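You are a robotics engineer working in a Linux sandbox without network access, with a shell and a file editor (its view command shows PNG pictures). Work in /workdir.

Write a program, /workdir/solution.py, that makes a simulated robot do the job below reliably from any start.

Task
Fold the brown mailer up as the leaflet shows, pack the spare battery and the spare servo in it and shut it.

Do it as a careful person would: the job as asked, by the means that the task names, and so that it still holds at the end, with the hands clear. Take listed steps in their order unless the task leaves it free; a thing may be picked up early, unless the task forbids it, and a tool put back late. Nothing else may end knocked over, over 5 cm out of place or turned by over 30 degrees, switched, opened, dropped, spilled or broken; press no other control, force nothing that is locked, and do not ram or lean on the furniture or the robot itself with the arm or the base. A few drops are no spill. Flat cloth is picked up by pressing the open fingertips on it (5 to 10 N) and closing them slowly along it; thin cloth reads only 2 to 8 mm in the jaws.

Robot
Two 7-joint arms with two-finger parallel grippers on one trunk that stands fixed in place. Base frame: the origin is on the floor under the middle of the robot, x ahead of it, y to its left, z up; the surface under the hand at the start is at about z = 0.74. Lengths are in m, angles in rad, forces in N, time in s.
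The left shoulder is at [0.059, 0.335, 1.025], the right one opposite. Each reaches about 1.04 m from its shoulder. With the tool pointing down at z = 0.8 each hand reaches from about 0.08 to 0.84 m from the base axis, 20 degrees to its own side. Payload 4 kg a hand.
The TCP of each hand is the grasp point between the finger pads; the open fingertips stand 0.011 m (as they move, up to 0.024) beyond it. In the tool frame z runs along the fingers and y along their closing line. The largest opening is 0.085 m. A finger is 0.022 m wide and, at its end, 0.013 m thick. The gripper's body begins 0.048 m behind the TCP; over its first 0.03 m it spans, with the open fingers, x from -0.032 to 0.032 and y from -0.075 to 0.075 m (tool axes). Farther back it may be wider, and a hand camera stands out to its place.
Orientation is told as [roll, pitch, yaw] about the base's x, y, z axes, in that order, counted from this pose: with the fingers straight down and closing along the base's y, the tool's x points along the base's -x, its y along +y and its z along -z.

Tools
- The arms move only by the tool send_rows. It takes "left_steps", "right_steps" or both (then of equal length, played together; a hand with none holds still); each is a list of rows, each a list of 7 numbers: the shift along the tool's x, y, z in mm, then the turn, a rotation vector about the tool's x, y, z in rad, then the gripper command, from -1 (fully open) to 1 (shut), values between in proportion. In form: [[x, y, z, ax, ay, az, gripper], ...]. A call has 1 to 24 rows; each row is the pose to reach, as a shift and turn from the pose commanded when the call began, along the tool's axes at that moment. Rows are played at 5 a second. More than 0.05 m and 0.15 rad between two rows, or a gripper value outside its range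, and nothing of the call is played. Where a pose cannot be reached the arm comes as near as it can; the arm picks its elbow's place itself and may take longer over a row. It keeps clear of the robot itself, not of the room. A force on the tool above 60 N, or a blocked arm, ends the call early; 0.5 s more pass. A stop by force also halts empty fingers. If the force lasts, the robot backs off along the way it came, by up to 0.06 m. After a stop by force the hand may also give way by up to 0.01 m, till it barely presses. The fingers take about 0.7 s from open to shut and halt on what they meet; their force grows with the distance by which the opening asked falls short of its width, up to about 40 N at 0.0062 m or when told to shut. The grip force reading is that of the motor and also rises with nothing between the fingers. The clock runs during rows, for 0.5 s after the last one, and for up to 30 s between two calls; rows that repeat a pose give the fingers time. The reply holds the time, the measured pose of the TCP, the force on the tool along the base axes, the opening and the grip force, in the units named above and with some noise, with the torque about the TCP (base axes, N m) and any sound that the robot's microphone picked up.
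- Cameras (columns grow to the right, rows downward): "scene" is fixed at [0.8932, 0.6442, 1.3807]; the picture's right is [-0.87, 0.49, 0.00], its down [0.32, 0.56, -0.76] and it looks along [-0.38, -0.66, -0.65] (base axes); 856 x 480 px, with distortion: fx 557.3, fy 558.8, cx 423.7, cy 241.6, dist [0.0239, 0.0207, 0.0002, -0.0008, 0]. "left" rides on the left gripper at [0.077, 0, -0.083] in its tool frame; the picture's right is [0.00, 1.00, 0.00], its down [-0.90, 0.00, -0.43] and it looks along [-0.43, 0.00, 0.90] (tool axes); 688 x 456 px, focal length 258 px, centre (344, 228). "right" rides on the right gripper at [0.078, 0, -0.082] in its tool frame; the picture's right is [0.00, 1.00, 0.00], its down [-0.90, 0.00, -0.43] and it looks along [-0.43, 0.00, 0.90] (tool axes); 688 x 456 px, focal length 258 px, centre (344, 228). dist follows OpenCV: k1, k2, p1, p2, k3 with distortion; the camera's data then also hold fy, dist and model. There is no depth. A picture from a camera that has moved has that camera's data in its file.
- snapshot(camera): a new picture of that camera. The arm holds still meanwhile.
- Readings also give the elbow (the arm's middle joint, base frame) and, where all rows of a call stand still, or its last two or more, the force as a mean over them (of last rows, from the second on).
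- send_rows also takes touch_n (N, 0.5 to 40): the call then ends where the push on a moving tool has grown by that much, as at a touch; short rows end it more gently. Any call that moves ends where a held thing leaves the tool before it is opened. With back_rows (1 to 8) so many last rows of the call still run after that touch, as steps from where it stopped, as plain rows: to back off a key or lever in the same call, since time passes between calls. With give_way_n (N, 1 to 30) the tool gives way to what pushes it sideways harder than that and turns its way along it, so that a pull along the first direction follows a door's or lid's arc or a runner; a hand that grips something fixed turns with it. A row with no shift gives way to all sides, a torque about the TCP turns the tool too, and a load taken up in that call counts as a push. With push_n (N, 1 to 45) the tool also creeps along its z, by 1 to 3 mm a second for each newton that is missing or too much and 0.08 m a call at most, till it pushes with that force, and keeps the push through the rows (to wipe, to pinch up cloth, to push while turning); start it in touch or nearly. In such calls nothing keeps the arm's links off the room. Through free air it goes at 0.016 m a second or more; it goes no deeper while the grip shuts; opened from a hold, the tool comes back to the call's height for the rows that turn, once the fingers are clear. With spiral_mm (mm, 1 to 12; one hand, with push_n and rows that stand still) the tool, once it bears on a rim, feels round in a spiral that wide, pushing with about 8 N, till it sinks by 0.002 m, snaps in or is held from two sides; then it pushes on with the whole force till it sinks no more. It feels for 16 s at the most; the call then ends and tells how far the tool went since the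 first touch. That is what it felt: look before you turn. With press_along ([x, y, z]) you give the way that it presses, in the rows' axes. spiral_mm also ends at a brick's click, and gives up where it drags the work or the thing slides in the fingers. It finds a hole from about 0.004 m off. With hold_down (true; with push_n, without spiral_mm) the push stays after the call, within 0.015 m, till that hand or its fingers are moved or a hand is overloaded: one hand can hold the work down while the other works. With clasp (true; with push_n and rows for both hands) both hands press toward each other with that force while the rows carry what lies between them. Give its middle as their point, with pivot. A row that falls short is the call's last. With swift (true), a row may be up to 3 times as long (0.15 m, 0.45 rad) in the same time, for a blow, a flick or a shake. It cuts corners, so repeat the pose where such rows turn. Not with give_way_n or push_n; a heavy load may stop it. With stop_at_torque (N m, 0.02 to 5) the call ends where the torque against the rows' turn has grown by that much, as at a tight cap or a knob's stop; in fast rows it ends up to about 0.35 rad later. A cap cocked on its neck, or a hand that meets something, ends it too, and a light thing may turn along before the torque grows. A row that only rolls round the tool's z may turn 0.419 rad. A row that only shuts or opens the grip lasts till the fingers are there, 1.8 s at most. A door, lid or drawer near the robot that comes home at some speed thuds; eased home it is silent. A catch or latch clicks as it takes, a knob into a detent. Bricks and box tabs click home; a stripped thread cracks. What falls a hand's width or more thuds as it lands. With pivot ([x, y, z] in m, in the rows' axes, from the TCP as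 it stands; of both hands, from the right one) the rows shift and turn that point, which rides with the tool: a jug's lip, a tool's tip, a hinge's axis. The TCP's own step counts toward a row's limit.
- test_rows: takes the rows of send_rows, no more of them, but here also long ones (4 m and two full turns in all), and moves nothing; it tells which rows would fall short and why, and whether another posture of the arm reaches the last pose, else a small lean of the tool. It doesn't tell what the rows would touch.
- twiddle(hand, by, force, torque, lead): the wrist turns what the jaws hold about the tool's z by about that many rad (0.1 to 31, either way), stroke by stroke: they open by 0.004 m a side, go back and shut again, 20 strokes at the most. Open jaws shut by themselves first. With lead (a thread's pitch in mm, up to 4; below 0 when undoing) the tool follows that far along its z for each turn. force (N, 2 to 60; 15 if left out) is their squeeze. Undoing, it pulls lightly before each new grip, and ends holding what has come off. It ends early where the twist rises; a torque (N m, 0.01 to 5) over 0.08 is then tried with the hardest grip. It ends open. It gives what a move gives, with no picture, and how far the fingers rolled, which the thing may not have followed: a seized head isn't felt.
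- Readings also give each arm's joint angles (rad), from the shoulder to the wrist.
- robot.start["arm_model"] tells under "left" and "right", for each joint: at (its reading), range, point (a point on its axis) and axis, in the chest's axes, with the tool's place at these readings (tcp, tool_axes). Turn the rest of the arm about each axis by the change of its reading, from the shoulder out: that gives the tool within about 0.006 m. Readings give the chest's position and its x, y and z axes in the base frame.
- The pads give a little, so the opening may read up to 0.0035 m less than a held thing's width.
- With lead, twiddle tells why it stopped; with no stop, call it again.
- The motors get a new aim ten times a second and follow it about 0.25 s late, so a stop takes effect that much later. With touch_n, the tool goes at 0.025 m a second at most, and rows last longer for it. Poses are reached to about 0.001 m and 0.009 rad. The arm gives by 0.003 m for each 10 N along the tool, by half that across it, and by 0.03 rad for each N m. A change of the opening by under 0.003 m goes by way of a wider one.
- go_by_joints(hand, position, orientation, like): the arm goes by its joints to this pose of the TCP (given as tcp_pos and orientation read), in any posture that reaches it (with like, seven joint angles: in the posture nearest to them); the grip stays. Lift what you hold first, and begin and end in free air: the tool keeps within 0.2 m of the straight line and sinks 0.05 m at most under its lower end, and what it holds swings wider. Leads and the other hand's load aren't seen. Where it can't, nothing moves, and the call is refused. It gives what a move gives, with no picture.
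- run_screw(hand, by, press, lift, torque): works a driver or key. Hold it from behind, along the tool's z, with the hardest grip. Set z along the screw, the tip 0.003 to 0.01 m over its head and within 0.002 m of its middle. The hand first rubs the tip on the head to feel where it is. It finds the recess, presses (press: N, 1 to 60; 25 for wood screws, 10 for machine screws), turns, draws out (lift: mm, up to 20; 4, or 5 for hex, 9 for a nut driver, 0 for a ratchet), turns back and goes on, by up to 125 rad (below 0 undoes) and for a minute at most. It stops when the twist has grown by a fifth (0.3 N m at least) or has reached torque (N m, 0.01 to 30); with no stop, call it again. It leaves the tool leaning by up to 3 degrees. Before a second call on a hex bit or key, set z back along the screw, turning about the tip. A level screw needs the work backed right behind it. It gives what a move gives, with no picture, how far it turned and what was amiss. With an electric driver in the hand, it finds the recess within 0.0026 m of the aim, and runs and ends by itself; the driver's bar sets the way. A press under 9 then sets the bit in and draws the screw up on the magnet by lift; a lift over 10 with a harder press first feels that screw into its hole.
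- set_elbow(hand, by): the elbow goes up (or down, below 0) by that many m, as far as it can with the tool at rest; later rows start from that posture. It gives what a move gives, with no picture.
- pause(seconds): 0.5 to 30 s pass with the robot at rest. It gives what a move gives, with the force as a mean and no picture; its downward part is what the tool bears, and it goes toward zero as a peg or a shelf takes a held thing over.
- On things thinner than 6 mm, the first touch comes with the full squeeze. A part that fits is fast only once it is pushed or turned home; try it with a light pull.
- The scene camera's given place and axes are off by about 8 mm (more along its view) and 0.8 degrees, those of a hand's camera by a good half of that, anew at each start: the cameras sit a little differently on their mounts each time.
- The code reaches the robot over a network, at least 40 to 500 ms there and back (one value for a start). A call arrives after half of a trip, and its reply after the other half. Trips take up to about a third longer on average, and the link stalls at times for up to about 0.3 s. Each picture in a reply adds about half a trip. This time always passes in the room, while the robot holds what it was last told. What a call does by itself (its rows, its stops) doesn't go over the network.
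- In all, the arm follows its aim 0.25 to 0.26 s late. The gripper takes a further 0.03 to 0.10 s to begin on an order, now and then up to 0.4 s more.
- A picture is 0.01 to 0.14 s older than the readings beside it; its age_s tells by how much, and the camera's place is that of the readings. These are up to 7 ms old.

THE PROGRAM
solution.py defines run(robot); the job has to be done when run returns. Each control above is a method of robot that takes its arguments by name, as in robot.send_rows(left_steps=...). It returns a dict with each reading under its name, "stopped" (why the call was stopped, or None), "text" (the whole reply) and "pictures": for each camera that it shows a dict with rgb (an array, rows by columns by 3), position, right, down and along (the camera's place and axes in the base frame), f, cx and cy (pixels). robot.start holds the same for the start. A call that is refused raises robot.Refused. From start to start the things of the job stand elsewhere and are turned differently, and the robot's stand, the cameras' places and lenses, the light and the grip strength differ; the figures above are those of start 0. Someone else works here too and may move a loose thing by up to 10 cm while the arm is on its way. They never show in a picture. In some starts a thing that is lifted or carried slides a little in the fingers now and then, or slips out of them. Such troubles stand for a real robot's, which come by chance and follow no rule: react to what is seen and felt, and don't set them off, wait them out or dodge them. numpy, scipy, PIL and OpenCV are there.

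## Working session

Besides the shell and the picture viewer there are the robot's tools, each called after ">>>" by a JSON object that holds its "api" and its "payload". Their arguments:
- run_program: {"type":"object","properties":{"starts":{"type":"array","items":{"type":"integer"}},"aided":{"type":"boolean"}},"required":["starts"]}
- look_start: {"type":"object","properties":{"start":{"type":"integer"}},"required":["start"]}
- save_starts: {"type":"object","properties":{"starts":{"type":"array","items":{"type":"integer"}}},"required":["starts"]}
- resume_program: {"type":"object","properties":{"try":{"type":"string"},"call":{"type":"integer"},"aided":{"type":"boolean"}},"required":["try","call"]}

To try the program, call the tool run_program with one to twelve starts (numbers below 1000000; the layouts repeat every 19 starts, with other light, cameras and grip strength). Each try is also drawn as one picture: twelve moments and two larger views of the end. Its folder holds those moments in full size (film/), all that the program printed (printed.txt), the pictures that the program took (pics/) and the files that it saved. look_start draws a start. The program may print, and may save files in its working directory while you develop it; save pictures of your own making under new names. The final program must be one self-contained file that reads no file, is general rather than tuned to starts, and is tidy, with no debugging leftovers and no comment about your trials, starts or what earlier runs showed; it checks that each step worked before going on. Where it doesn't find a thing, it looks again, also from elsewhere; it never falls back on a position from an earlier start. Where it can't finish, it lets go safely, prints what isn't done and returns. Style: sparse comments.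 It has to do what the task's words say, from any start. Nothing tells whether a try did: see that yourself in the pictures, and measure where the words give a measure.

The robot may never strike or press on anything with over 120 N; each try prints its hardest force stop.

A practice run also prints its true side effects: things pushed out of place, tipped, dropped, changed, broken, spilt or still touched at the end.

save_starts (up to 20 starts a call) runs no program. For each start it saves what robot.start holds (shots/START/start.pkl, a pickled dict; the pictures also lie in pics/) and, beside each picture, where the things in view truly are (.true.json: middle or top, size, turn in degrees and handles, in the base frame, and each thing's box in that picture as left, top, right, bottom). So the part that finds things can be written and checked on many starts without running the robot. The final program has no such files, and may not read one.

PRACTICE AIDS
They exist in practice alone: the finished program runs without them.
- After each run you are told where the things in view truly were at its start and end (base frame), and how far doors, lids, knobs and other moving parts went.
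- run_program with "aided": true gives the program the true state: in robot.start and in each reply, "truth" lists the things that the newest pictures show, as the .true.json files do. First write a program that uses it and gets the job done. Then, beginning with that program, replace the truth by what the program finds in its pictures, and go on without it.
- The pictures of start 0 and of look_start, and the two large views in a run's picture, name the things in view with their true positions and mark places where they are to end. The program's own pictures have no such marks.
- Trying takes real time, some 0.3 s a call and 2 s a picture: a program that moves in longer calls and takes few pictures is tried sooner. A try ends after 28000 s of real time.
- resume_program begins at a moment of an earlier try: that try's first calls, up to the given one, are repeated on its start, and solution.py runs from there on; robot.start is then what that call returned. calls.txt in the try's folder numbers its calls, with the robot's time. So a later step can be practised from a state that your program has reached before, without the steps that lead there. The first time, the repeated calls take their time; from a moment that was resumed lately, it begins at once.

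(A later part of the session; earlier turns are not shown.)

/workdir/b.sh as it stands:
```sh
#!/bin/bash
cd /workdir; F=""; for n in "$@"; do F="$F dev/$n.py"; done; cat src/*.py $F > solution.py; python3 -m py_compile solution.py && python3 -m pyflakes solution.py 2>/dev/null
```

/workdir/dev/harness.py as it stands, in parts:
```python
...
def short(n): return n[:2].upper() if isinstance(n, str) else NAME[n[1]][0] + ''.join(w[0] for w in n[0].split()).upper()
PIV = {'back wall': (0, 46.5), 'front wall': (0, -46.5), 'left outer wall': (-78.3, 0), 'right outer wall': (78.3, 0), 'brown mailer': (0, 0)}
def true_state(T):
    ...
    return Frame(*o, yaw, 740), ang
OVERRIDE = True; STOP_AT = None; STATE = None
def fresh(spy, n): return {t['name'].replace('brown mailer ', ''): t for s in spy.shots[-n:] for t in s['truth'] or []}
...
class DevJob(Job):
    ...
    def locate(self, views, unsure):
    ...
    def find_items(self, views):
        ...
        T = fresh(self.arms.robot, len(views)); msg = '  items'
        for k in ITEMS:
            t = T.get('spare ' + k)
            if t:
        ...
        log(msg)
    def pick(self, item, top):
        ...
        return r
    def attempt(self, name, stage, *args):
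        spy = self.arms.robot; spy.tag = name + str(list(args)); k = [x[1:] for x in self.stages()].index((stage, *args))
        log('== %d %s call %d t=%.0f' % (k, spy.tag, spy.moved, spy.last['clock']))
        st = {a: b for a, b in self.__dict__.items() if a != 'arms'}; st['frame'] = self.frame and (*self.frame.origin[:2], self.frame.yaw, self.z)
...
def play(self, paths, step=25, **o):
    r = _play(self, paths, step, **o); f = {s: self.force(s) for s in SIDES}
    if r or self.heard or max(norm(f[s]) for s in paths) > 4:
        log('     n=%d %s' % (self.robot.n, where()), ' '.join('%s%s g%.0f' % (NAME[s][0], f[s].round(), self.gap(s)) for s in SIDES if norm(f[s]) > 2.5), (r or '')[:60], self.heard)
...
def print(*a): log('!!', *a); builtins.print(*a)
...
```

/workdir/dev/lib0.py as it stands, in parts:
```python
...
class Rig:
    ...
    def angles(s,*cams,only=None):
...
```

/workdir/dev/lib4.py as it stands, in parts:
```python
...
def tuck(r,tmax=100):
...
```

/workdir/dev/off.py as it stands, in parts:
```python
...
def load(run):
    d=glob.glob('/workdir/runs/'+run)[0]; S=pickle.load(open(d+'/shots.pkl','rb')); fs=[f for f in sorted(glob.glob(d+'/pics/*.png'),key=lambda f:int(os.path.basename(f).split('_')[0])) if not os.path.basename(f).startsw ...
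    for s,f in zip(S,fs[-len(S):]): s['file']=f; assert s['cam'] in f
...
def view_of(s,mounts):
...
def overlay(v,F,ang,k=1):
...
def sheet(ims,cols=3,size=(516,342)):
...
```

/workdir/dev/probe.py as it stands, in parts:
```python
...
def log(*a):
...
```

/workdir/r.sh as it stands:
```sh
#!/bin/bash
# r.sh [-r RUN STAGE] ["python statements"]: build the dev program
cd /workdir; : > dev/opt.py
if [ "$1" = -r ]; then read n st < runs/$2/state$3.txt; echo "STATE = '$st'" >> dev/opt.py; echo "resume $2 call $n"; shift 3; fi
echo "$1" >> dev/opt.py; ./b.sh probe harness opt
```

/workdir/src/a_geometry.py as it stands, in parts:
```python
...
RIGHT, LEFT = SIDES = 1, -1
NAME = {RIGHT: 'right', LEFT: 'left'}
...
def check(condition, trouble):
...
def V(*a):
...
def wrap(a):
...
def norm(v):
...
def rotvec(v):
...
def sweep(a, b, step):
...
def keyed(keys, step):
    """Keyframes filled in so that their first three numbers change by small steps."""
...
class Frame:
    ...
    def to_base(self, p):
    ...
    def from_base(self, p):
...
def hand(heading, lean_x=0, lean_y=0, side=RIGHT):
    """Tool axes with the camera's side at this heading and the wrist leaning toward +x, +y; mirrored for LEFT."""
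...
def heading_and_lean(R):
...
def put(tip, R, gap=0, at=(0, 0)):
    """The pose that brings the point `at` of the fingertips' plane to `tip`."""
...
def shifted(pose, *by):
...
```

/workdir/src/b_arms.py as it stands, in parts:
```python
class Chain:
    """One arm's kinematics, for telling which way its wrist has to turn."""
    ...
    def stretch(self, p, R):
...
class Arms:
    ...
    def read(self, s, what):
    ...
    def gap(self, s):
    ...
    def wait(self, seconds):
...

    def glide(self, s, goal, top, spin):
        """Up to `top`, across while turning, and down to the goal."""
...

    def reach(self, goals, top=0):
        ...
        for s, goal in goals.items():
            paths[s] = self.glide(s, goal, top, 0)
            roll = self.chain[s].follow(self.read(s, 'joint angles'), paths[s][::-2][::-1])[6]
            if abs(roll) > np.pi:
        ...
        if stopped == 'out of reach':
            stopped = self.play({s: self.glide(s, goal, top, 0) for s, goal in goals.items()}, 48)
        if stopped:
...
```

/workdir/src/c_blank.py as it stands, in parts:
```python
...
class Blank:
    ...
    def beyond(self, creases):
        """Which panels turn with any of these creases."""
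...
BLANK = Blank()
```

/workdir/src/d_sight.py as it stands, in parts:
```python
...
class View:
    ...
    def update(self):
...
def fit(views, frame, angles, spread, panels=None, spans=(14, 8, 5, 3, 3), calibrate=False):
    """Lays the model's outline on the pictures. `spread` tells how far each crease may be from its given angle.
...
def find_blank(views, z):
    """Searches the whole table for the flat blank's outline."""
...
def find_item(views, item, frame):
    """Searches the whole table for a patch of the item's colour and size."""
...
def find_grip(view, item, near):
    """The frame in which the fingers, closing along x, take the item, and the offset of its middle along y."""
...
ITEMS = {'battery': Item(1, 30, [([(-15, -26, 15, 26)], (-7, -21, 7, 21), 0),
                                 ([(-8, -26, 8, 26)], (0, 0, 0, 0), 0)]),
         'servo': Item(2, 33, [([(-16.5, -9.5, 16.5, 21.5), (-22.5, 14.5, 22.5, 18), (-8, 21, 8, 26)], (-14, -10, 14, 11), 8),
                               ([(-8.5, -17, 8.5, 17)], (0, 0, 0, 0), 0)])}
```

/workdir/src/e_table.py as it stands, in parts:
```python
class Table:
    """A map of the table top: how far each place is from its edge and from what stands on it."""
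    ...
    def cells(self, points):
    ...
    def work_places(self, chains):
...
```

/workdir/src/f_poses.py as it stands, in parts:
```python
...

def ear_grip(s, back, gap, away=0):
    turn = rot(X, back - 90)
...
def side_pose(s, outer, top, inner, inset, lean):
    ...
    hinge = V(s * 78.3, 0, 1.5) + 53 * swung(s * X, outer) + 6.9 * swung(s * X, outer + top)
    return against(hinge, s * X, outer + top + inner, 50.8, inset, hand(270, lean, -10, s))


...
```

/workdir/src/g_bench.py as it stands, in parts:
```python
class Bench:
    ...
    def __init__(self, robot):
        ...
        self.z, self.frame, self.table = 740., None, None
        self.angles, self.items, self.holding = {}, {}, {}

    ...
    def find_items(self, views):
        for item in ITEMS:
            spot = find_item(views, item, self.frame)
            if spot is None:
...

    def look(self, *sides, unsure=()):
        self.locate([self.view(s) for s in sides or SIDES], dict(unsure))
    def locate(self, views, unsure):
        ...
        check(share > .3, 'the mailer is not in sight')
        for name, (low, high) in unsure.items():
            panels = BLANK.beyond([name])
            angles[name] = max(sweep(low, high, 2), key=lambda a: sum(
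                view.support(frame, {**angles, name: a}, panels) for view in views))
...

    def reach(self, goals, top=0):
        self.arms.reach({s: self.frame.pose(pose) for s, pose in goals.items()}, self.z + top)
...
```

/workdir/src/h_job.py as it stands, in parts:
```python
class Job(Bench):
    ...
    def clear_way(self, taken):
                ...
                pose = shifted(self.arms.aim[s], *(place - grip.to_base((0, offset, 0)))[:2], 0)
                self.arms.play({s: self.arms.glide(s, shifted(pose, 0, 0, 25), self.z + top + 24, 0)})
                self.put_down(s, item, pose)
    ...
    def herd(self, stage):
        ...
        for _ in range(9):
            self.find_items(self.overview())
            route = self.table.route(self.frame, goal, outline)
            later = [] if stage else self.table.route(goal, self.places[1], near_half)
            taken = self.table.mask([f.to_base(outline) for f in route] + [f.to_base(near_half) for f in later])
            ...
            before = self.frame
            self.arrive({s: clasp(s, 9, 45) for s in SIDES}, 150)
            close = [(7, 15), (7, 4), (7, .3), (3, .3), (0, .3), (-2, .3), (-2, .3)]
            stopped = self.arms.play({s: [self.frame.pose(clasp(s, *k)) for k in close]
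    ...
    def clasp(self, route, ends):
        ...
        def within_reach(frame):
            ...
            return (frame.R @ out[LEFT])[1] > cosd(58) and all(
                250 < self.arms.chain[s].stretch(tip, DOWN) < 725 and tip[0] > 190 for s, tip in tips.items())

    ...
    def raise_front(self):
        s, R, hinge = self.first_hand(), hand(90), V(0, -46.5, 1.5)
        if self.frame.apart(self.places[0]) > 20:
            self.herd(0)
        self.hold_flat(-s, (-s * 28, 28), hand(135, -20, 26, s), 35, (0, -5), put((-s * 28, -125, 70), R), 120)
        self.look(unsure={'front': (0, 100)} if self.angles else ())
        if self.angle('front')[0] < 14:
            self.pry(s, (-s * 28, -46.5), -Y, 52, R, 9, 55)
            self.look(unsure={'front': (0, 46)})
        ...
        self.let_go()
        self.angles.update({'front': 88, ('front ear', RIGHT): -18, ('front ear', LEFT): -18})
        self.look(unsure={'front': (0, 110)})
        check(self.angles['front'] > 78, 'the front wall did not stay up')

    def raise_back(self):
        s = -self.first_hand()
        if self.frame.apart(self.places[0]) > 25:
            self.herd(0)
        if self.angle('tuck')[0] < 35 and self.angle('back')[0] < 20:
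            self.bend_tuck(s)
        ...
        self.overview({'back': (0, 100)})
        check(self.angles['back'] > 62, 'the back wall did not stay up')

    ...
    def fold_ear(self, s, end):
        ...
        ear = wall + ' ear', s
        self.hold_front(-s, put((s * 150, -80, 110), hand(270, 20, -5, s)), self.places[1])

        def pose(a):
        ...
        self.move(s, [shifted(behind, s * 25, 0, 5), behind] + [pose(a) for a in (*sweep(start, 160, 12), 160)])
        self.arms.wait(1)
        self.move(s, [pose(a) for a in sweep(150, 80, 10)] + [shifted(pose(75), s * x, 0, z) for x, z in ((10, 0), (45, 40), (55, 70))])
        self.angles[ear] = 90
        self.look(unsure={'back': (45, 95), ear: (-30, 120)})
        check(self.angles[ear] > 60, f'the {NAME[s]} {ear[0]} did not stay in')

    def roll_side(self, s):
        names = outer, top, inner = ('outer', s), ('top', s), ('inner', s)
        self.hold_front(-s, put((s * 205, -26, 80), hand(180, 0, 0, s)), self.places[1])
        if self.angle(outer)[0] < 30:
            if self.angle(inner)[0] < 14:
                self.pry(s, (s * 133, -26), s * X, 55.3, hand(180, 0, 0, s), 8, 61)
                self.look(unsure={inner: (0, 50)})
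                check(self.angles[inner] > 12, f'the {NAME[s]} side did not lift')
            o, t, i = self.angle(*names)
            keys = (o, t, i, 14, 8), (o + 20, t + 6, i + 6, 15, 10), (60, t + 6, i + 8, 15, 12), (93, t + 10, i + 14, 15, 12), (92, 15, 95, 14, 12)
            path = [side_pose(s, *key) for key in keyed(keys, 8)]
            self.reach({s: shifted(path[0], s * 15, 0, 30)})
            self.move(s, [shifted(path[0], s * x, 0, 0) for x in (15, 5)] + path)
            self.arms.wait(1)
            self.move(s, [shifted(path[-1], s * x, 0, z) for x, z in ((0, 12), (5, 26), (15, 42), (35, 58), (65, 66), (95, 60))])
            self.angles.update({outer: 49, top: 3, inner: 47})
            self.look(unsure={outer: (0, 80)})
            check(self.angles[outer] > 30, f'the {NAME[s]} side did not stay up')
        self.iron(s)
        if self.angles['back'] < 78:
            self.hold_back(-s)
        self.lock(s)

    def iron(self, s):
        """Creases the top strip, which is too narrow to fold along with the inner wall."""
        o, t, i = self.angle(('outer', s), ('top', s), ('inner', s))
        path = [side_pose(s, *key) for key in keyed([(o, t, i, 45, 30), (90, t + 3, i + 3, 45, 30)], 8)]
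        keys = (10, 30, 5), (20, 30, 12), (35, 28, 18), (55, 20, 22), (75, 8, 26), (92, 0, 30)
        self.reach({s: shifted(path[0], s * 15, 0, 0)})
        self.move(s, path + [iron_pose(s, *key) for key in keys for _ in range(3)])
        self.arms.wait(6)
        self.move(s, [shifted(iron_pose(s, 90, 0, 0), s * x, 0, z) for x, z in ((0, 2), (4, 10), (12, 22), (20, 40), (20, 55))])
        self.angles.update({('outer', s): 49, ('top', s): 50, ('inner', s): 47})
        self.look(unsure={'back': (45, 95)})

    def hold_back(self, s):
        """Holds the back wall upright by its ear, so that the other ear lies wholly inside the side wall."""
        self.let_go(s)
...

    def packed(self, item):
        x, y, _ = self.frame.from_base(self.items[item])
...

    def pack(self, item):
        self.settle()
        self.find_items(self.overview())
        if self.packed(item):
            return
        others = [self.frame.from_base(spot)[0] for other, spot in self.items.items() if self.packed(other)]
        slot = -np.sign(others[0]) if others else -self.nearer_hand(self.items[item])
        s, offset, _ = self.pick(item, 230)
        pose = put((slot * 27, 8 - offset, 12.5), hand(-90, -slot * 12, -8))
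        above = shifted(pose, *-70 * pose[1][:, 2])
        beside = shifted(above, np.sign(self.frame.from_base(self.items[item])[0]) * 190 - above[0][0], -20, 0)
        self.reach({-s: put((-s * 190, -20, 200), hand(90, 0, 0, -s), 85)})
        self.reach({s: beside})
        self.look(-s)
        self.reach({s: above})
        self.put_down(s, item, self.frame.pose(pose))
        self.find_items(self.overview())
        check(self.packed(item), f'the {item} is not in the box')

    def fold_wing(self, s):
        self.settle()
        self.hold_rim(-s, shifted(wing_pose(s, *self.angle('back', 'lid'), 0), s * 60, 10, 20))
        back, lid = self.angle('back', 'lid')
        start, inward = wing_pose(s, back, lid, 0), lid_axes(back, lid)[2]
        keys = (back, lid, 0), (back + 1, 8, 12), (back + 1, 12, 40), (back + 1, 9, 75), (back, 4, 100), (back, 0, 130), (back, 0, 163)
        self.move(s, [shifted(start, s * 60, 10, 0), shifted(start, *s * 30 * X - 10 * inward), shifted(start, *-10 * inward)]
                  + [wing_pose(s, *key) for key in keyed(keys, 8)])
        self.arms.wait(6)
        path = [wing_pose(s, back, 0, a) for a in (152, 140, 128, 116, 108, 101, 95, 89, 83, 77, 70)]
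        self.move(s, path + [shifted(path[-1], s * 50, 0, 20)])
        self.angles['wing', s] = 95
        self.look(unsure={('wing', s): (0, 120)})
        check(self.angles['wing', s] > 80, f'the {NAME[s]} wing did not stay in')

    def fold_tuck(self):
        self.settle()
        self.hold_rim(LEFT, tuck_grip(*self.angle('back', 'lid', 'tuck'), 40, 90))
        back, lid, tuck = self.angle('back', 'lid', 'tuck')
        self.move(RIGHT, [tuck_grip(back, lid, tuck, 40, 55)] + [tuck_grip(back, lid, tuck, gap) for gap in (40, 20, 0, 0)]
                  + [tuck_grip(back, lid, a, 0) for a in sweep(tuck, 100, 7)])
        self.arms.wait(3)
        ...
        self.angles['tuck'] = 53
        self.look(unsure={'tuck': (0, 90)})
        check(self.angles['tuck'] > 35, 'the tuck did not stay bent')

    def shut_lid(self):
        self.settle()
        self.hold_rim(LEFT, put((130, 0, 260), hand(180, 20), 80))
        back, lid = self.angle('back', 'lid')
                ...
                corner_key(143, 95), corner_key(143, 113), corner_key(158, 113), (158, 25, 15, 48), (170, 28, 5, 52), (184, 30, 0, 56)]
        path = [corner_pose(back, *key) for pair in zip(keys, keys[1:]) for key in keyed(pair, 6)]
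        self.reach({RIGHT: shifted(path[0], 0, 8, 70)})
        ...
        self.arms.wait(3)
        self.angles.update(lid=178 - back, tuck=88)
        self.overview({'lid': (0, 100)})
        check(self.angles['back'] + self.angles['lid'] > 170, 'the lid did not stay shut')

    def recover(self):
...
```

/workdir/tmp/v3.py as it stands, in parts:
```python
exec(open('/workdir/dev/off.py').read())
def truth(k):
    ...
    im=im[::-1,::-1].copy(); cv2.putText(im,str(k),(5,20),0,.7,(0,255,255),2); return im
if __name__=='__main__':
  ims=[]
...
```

```bash
cd /workdir && awk '/^== 4/,/^== 9/' runs/057_start18/log.txt | cut -c1-160; awk '/^--- 23[4-8] /,/^right_elbow/' runs/057_start18/replies.txt | grep -E '^---|right_tcp|right_ft_force|left_ft_force'; cat > tmp/lk.py <<'E'
"lk.py RUN look..: overlay of truth/estimate on the views of these looks"
exec(open('/workdir/dev/off.py').read()); src=open('/workdir/dev/harness.py').read(); exec(src[:src.index('OVERRIDE =')])
import functools
@functools.lru_cache(None)
def data(run): return load(run),pickle.load(open(glob.glob('/workdir/runs/'+run)[0]+'/looks.pkl','rb'))
def case(run,k):
    S,L=data(run); l=L[k]; vs=[view_of(S[i],l['mount']) for i in l['shots']]
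    T={t['name'].replace('brown mailer ',''):t for i in l['shots'] for t in S[i]['truth'] or []}
    b=Bench.__new__(Bench); b.frame=Frame(*l['frame']); b.angles=dict(l['angles']); b.z=l['frame'][3]
    return b,vs,l,true_state(T)
if __name__=='__main__':
    ims=[]
    for a in sys.argv[1:]:
        run,k=a.split(':'); b,vs,l,(F,A)=case(run,int(k))
        try: b.locate(vs,l['unsure'])
        except Failed as e: print(e)
        print(a,l['where'],{short(k):(round(b.angles[k]),A.get(k)) for k in l['unsure']})
        ims+=[overlay(v,b.frame,b.angles) for v in vs]
    sheet(ims,2,(688,456)) if len(ims)<=4 else sheet(ims,4,(430,285))
E
python3 tmp/lk.py 057_start18:40 057_start18:41
```

```text
== 4 an ear[1, -1] call 121 t=244
  look21 n=127 hold_front:987  (450 9 -90) err -0.2 1.2 -0.2 | FR=84 BA=75 TU=6 rFE=-6 lFE=-6
     n=129 bear:281 l[-3.  2. 23.] g3  
  look22 n=132 hold_front:996  (447 9 -90) err -0.0 0.8 -0.2 | FR=91 BA=74 rFE=-6 lFE=-6
  look23 n=138 fold_ear:1210  (448 9 -90) err -0.1 0.8 -0.0 | FR=90 ?BA=74 ?rFE=88[84] lFE=-6
== 5 an ear[1, 1] call 136 t=270
  look24 n=141 hold_front:985  (448 9 -90) err -0.0 0.9 -0.0 | FR=90 BA=74 rFE=88 lFE=-6
  look25 n=148 fold_ear:1210  (448 9 -90) err -0.4 0.7 -0.3 | FR=90 ?BA=59 rFE=88 ?rBE=85[90] lFE=-6
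== 6 an ear[-1, -1] call 146 t=289
  look26 n=152 hold_front:987  (446 10 -90) err 0.2 0.7 -0.0 | FR=84 BA=59 TU=6 rFE=88 rBE=85 lFE=-6
     n=154 bear:281 r[-4. -3. 23.] g3  
  look27 n=157 hold_front:996  (444 10 -90) err -0.1 1.2 -0.7 | FR=90 BA=60 rFE=88 rBE=85 lFE=-6
  look28 n=163 fold_ear:1210  (446 10 -90) err -0.3 1.1 -0.8 | FR=90 ?BA=60 rFE=88 rBE=85 ?lFE=90[86]
== 7 an ear[-1, 1] call 161 t=315
  look29 n=166 hold_front:985  (446 10 -90) err -0.4 1.5 -0.7 | FR=90 BA=60 rFE=88 rBE=85 lFE=90
  look30 n=174 fold_ear:1210  (446 10 -90) err 0.7 0.1 -0.3 | FR=89 ?BA=58 rFE=79 rBE=85 lFE=90 ?lBE=90[94]
== 8 the left side[-1] call 172 t=339
  look31 n=177 hold_front:985  (447 10 -90) err -1.0 -0.0 -0.2 | FR=89 BA=58 rFE=77 rBE=85 lFE=90 lBE=90
     n=179 pry:1124 r[-2. -1. 23.] g3 l[-2. 15. 12.] g0  
  look32 n=183 roll_side:1219  (447 8 -90) err -0.7 0.3 -0.2 | FR=89 BA=59 rFE=75[84] rBE=85 lFE=90 lBE=90 ?lI=23
  look33 n=190 roll_side:1229  (447 9 -90) err 0.2 0.3 -0.4 | FR=89 BA=59 rFE=74[84] rBE=85 lFE=90 lBE=90 ?lO=49 lT=4 lI=52
     n=193 iron:1242 r[-0. -2. 19.] g3 l[-2.  0. 19.] g0  
  look34 n=197 iron:1246  (448 9 -90) err 0.4 0.4 -0.5 | FR=89 ?BA=60 rFE=74[84] rBE=85 lFE=90 lBE=89 lO=52 lT=51 lI=52
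  look35 n=202 hold_back:1251  (446 7 -90) err 1.3 0.3 -0.4 | BA=60 TU=6 rFE=73[84] rBE=85 lFE=90 lBE=89 lO=51 lT=51 lI=52
     n=204 hold_back:1255 r[1. 1. 4.] g3  
  look36 n=206 hold_back:1257  (446 7 -90) err 1.8 -0.1 0.2 | FR=84 ?BA=88 rFE=73[84] rBE=90 lT=51 lI=52
     n=209 lock:1269 r[0. 1. 5.] g2 l[0. 0. 7.] g9  
     n=210 lock:1269 r[1. 0. 5.] g2 l[-2.  2. 15.] g9  
     n=211 lock:1269 r[2. 1. 4.] g2 l[-3.  3. 22.] g10  heard: click
     n=214 bear:281 r[-0.  1.  5.] g2 l[-4.  1. 25.] g0  
  look37 n=218 lock:1279  (445 7 -90) err 1.2 0.2 0.2 | ?BA=88 TU=5 rFE=73[84] rBE=85 lFE=89 lBE=89 ?lO=89[86] lT=94 lI=85
== 9 the right side[1] call 216 t=427
--- 234 the right side[1] send_rows {'right_steps': 16}
left_ft_force: [-1.4, 2.6, 23.8]
right_tcp_pos: [0.4383, -0.2056, 0.8031]
right_ft_force: [0.8, 0.4, -0.2]
--- 235 the right side[1] send_rows {'right_steps': 24}
left_ft_force: [-1.9, 1.6, 24.2]
right_tcp_pos: [0.441, -0.037, 0.8329]
right_ft_force: [0.9, 0.6, -0.4]
--- 236 the right side[1] send_rows {'right_steps': 4}
left_ft_force: [-1.9, 2.8, 24.5]
right_tcp_pos: [0.44, -0.0358, 0.8169]
right_ft_force: [-0.1, 0.3, -0.5]
--- 237 the right side[1] pause {'seconds': 1}
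left_ft_force: [-0.6, 0.8, 24.8]
right_tcp_pos: [0.4404, -0.0359, 0.8173]
right_ft_force: [0.2, 0.6, -0.5]
--- 238 the right side[1] send_rows {'right_steps': 9}
left_ft_force: [-2.4, 2.7, 24.8]
right_tcp_pos: [0.4403, -0.1307, 0.8776]
right_ft_force: [-0.4, 0.2, -0.2]
057_start18:40 roll_side:1219 {'rI': (28, 27.2)}
057_start18:41 roll_side:1229 {'rO': (0, None)}
```

View /workdir/tmp/a.png

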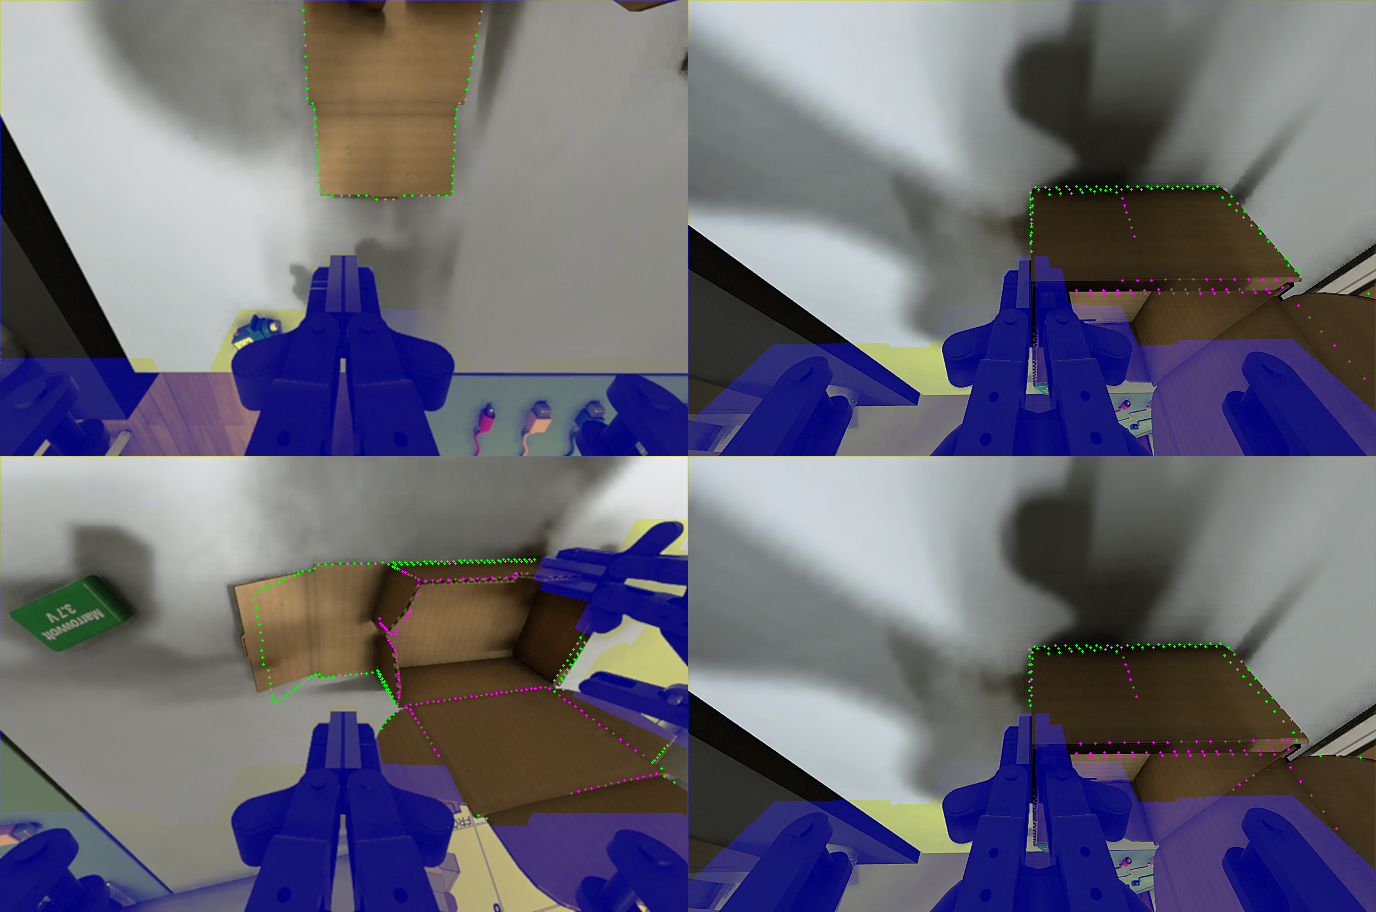

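```bash
cd /workdir && python3 tmp/lk.py 057_start16:53 057_start16:57 057_start5:57 057_start16:55
```

```text
057_start16:53 fold_tuck:1336 {'TU': (86, 54.4)}
057_start16:57 overview:912 {'LI': (78, None)}
057_start5:57 fold_wing:1323 {'lW': (74, 94.6)}
057_start16:55 fold_wing:1323 {'rW': (92, 98.3)}
```

View /workdir/tmp/a.png

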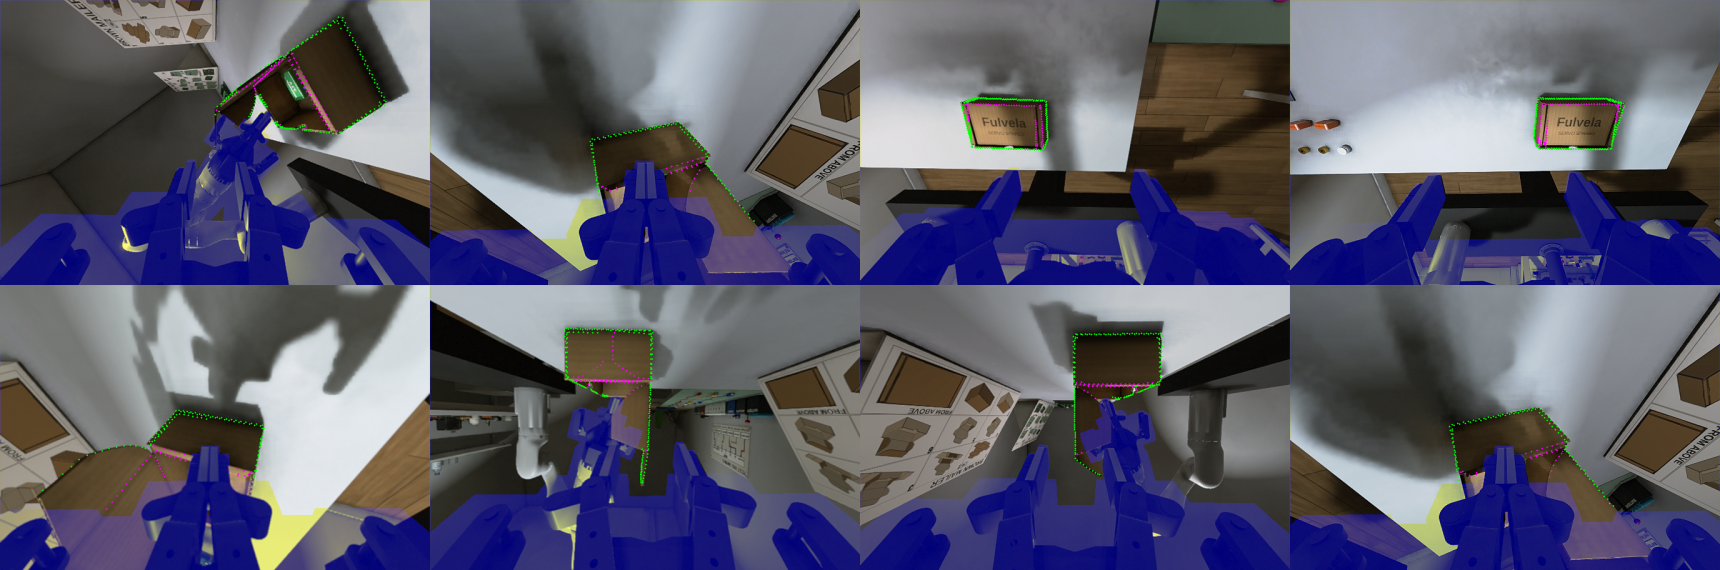

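```bash
cd /workdir && cat > tmp/ed.py <<'E'
def edit(f,*pairs):
    import glob
    p=glob.glob('/workdir/src/%s*.py'%f)[0] if len(f)==1 else f; s=open(p).read()
    for a,b in zip(pairs[::2],pairs[1::2]):
        if isinstance(a,tuple):
            i=s.index(a[0]); j=s.index(a[1],i); s=s[:i]+b+s[j:]
        else:
            assert s.count(a)==1,(s.count(a),a); s=s.replace(a,b)
    open(p,'w').write(s)
E
cat > tmp/e.py <<'E'
from ed import edit
edit('b',('    def glide(','    def reach('),'''    def glide(self, s, goal, top, spin=0):
        """Up to `top`, across while turning, and down to the goal. It sinks early only to stay within reach."""
        (p0, R0, g0), (p1, R1, g1) = self.aim[s], goal
        (a0, lean0), (a1, lean1) = heading_and_lean(R0), heading_and_lean(R1)
        turn, lowest = wrap(a1 - a0) + 360 * spin, max(top, min(p0[2], p1[2]))
        n = int(max(norm((p1 - p0)[:2]) / 42, (abs(np.radians(turn)) + norm(lean1 - lean0)) / .135)) + 1
        across = []
        for k in np.linspace(0, 1, n + 1):
            p, R = V(*(p0 + (p1 - p0) * k)[:2], max(top, p0[2], p1[2])), rotvec(lean0 + (lean1 - lean0) * k) @ hand(a0 + turn * k)
            while self.chain[s].stretch(p, R) > 700 and p[2] > lowest + 5:
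                p[2] -= 5
            across.append((p, R, g0 + (g1 - g0) * k))
        return ([(V(*p0[:2], z), R0, g0) for z in sweep(p0[2], across[0][0][2], 42)[1:]] + across[1:]
                + [(V(*p1[:2], z), R1, g1) for z in sweep(across[-1][0][2], p1[2], 35)[1:]])

''','self.glide(s, goal, top, 0)\n','self.glide(s, goal, top)\n','self.glide(s, goal, top, 0) for','self.glide(s, goal, top) for')
edit('f','''    return against(hinge, s * X, outer + top + inner, 50.8, inset, hand(270, lean, -10, s))
''','''    pose = against(hinge, s * X, outer + top + inner, 50.8, inset, hand(270, lean, -10, s))
    return shifted(pose, 0, 0, max(0, .5 + bulge(pose[1], -Z) - pose[0][2] - 24 * pose[1][2, 2]))
''')
edit('g','self.angles, self.items, self.holding = {}, {}, {}','self.angles, self.doubt, self.items, self.packed, self.holding = {}, {}, {}, {}, {}',
'''        for item in ITEMS:
''','''        for item in ITEMS.keys() - self.packed.keys():
''','''    def look(self''','''    def inspect(self, *sides, unsure):
        """Looks at the upper parts of the box from the front and the side."""
        self.reach({s: put((s * 165, -80, 190), hand(0, 45, 0, s), 85) for s in sides})
        self.look(unsure=unsure)

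    def look(self''',
'''        for name, (low, high) in unsure.items():
            panels = BLANK.beyond([name])
''','''        for k, (name, (low, high)) in enumerate(unsure.items()):
            panels = BLANK.beyond([name]) & ~BLANK.beyond(list(unsure)[k + 1:])
''')
edit('h',"self.z + top + 24, 0)","self.z + top + 24)","for s in SIDES}, 150)\n            close","for s in SIDES}, 80 + 70 * stage)\n            close","< 725 and","< 715 and",
'''        s, R, hinge = self.first_hand(), hand(90), V(0, -46.5, 1.5)
''','''        s, R, hinge = self.first_hand(), hand(90), V(0, -46.5, 1.5)
        self.doubt = {'front': (0, 100)} if self.angles else {}
''',"        self.look(unsure={'front': (0, 100)} if self.angles else ())\n        if self.angle('front')[0] < 14:\n","        self.look(unsure=self.doubt)\n        self.doubt = {'front': (0, 100)}\n        if self.angle('front')[0] < 14:\n",
"self.angles.update({'front': 88, ('front ear', RIGHT): -18, ('front ear', LEFT): -18})","self.angles.update({'front': 86, ('front ear', RIGHT): -10, ('front ear', LEFT): -10})",
"self.angles['front'] > 78","self.angles['front'] > 76",
'''        s = -self.first_hand()
''','''        s, self.doubt = -self.first_hand(), {'back': (0, 100), 'tuck': (0, 80)}
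        if self.angle('back')[0] > 50:
            return
''',"if self.angle('tuck')[0] < 35 and self.angle('back')[0] < 20:","check(self.angle('back')[0] < 15, 'the back wall stands too low to work on and too high to grip')\n        if self.angle('tuck')[0] < 35:",
"self.angles['back'] > 62","self.angles['back'] > 50",
"""        self.hold_front(-s, put((s * 150, -80, 110), hand(270, 20, -5, s)), self.places[1])
""","""        self.doubt = {'back': (45, 95), ear: (-30, 120)}
        self.hold_front(-s, ear_view(s), self.places[1])
""","        self.arms.wait(1)\n        self.move(s, [pose(a) for a in sweep(150, 80, 10)]","        self.arms.wait(5)\n        self.move(s, [pose(a) for a in sweep(150, 80, 8)]",
"self.look(unsure={'back': (45, 95), ear: (-30, 120)})\n        check(self.angles[ear] > 60","self.look(unsure=self.doubt)\n        check(self.angles[ear] > 70",
("    def roll_side(","    def iron("),'''    def roll_side(self, s):
        ears = {(wall + ' ear', s): (40, 120) for wall in ('front', 'back')}
        self.doubt = {'back': (45, 95), ('outer', s): (0, 96), ('inner', s): (0, 100)}
        self.hold_front(-s, ear_view(s), self.places[1])
        if self.angle(('outer', s))[0] < 30:
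            self.look(unsure=ears)
            for end, a in zip((-1, 1), self.angle(*ears)):
                if a < 78:
                    self.fold_ear(s, end)
            self.raise_side(s)
        self.iron(s)
        if self.angles['back'] < 78:
            self.hold_back(-s)
        self.lock(s)

    def raise_side(self, s):
        outer, top, inner = ('outer', s), ('top', s), ('inner', s)
        self.doubt = {'back': (45, 95), outer: (0, 96), inner: (0, 100)}
        self.angles[top] = 0
        if self.angle(inner)[0] < 16:
            self.arrive({s: put((s * 205, -26, 80), hand(180, 0, 0, s))})
            self.pry(s, (s * 133, -26), s * X, 55.3, hand(180, 0, 0, s), 8, 61)
            self.look(unsure={inner: (0, 50)})
            check(self.angles[inner] > 12, f'the {NAME[s]} side did not lift')
        o, i = self.angle(outer, inner)
        keys = [(o, 0, i, 15, 15), (o + 3, 4, i + 15, 17, 17), (o + 22, 7, i + 17, 18, 20), (60, 7, i + 17, 17, 16),
                (93, 10, i + 17, 15, 12), (92, 15, 95, 14, 12)]
        path = [side_pose(s, *key) for key in keyed(keys, 7)]
        self.reach({s: shifted(path[0], s * 15, 0, 30)})
        self.move(s, [shifted(path[0], s * x, 0, 0) for x in (15, 5)] + path)
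        self.arms.wait(1)
        self.move(s, [shifted(path[-1], s * x, 0, z) for x, z in ((0, 12), (5, 26), (15, 42), (35, 58), (65, 66), (95, 60))])
        self.angles[top] = 3
        self.look(unsure={outer: (0, 80), inner: (0, 80)})
        check(self.angles[outer] > 30, f'the {NAME[s]} side did not stay up')

''',"self.angles.update({('outer', s): 49, ('top', s): 50, ('inner', s): 47})","self.angles['top', s] = 52",
("    def packed(","    def fold_wing("),'''    def pack(self, item):
        self.doubt = {}
        self.settle()
        if not self.peer_in(item):
            self.find_items(self.overview())
        if item in self.packed:
            return
        start = self.frame.from_base(self.items[item])
        slot = -np.sign(sum(self.packed.values()) or self.nearer_hand(self.items[item]))
        self.reach({s: put((s * 200, -30, 230), hand(90, 0, 0, s), 85) for s in SIDES})
        s, offset, _ = self.pick(item, 230)
        pose = put((slot * 27, 8 - offset, 12.5), hand(-90, -slot * 12, -8))
        above = shifted(pose, *-70 * pose[1][:, 2])
        self.reach({s: shifted(above, np.clip(start[0], -190, 190) - above[0][0], -10, 0)})
        check(self.arms.gap(s) > 10, f'the {item} slipped out')
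        self.look(-s)
        self.items[item] = self.frame.to_base((slot * 27, 8, 15))
        self.reach({s: above})
        self.put_down(s, item, self.frame.pose(pose))
        self.peer_in(item)
        check(item in self.packed, f'the {item} does not lie well in the box')

    def peer_in(self, item):
        """Whether the item is in the box. It counts as packed if it leaves room for the wings and the tuck."""
        if norm(self.items[item] - self.frame.origin) > 90:
            return False
        s = self.nearer_hand(self.frame.origin)
        self.reach({s: put((-s * 55, -15, 175), hand(0, 0, 0, s)), -s: put((-s * 260, -30, 200), hand(90, 0, 0, -s), 85)})
        views = [self.view(k) for k in (s, -s)]
        self.locate(views, {})
        found = find_grip(views[0], item, self.frame.to_base((0, 0, 15)))
        if found:
            grip, offset = found
            self.items[item] = grip.to_base((0, offset, 12))
            corners = self.frame.from_base(grip.to_base([(i * 15, offset + j * 22, 0) for i in SIDES for j in SIDES]))
            if abs(corners[:, 0]).max() < 60 and corners[:, 1].min() > -32:
                self.packed[item] = corners[:, 0].mean()
        return bool(found)

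''',
'''    def fold_wing(self, s):
''','''    def fold_wing(self, s):
        self.doubt = {('wing', s): (0, 120)}
''',"self.look(unsure={('wing', s): (0, 120)})","self.inspect(s, unsure=self.doubt)","self.angles['wing', s] > 80","self.angles['wing', s] > 84",
'''    def fold_tuck(self):
''','''    def fold_tuck(self):
        self.doubt = {'tuck': (0, 90)}
''',"self.look(unsure={'tuck': (0, 90)})","self.inspect(RIGHT, unsure=self.doubt)",
'''    def shut_lid(self):
''','''    def shut_lid(self):
        self.doubt = {'lid': (0, 100), 'tuck': (30, 100)}
''',"        path = [corner_pose(back, *key) for pair","        if back + lid > 115:\n            keys[:2] = [(back + lid, 25, -14, 80)]\n        path = [corner_pose(back, *key) for pair",
"""        self.angles.update(lid=178 - back, tuck=88)
        self.overview({'lid': (0, 100)})
        check(self.angles['back'] + self.angles['lid'] > 170, 'the lid did not stay shut')
""","""        self.angles.update(back=91, lid=91, tuck=88)
        self.inspect(*SIDES, unsure={'lid': (0, 94)})
        check(self.angles['back'] + self.angles['lid'] > 172, 'the lid did not stay shut')
""","            self.overview()\n\n    def stages","            self.overview(self.doubt)\n\n    def stages",
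"    def attempt(self, name, stage, *args):\n","    def attempt(self, name, stage, *args):\n        self.doubt = {}\n","        self.doubt = {}\n        self.settle()\n        if not self.peer","        self.settle()\n        if not self.peer")
edit('f','def ear_grip(','''def ear_view(s):
    return put((s * 150, -80, 110), hand(270, 20, -5, s))


def ear_grip(''')
edit('/workdir/dev/harness.py',"    def attempt(",'''    def peer_in(self, item):
        n = len(self.looks); r = Job.peer_in(self, item); t = fresh(self.arms.robot, 2).get('spare ' + item)
        if len(self.looks) > n: log('  peer', item, r, self.packed, self.frame.from_base(self.items[item]), t and (self.frame.from_base(V(*t['centre']) * 1000), wrap(t['yaw'] - self.frame.yaw), t['tilt']))
        return r
    def attempt(''',"        for k in ITEMS:\n","        for k in sorted(ITEMS.keys() - self.packed.keys()):\n",
"    if r or self.heard or max(norm(f[s]) for s in paths) > 4:","    if r and 'as was asked' not in r or self.heard or max(norm(f[s]) for s in paths) > 4 and 'push_n' not in o:")
E
cd tmp && python3 e.py && cd .. && cat > tmp/v7.py <<'E'
__name__='x'
exec(open('/workdir/tmp/v3.py').read())
ims=[]
for run in sys.argv[1:]:
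    S=load(run); M={q:np.zeros(6) for q in SIDES}; vs=[view_of(s,M) for s in S[:6]]
    F,sc=find_blank(vs[:4],740); F,_,sh=fit(vs,F,{},{},spans=(14,14,8,5,3,3),calibrate=True)
    it=[find_item(vs,n,F) for n in ITEMS]; tb=Table(vs,F,it); im=cv2.resize(show(tb,vs,run[4:]),None,fx=2,fy=2)
    k=int(run.split('start')[1])%19; st=pickle.load(open(f'/workdir/shots/{k}/start.pkl','rb')); P=tb.work_places({q:Chain(st,q) for q in SIDES})
    for f,c,m in zip(P,((255,0,0),(0,255,255)),(999,100)):
        for p in tb.cells(f.to_base(BLANK.points[BLANK.points[:,1]<m])): cv2.circle(im,(int(im.shape[1]-p[1]*2),int(im.shape[0]-p[0]*2)),1,c,-1)
    print(run,[f.origin[:2] for f in P]); ims.append(im)
sheet(ims,4,(420,313))
E
./r.sh "" && python3 tmp/v7.py 057_start{0,5,16,18}
```

```text
(no output)
```

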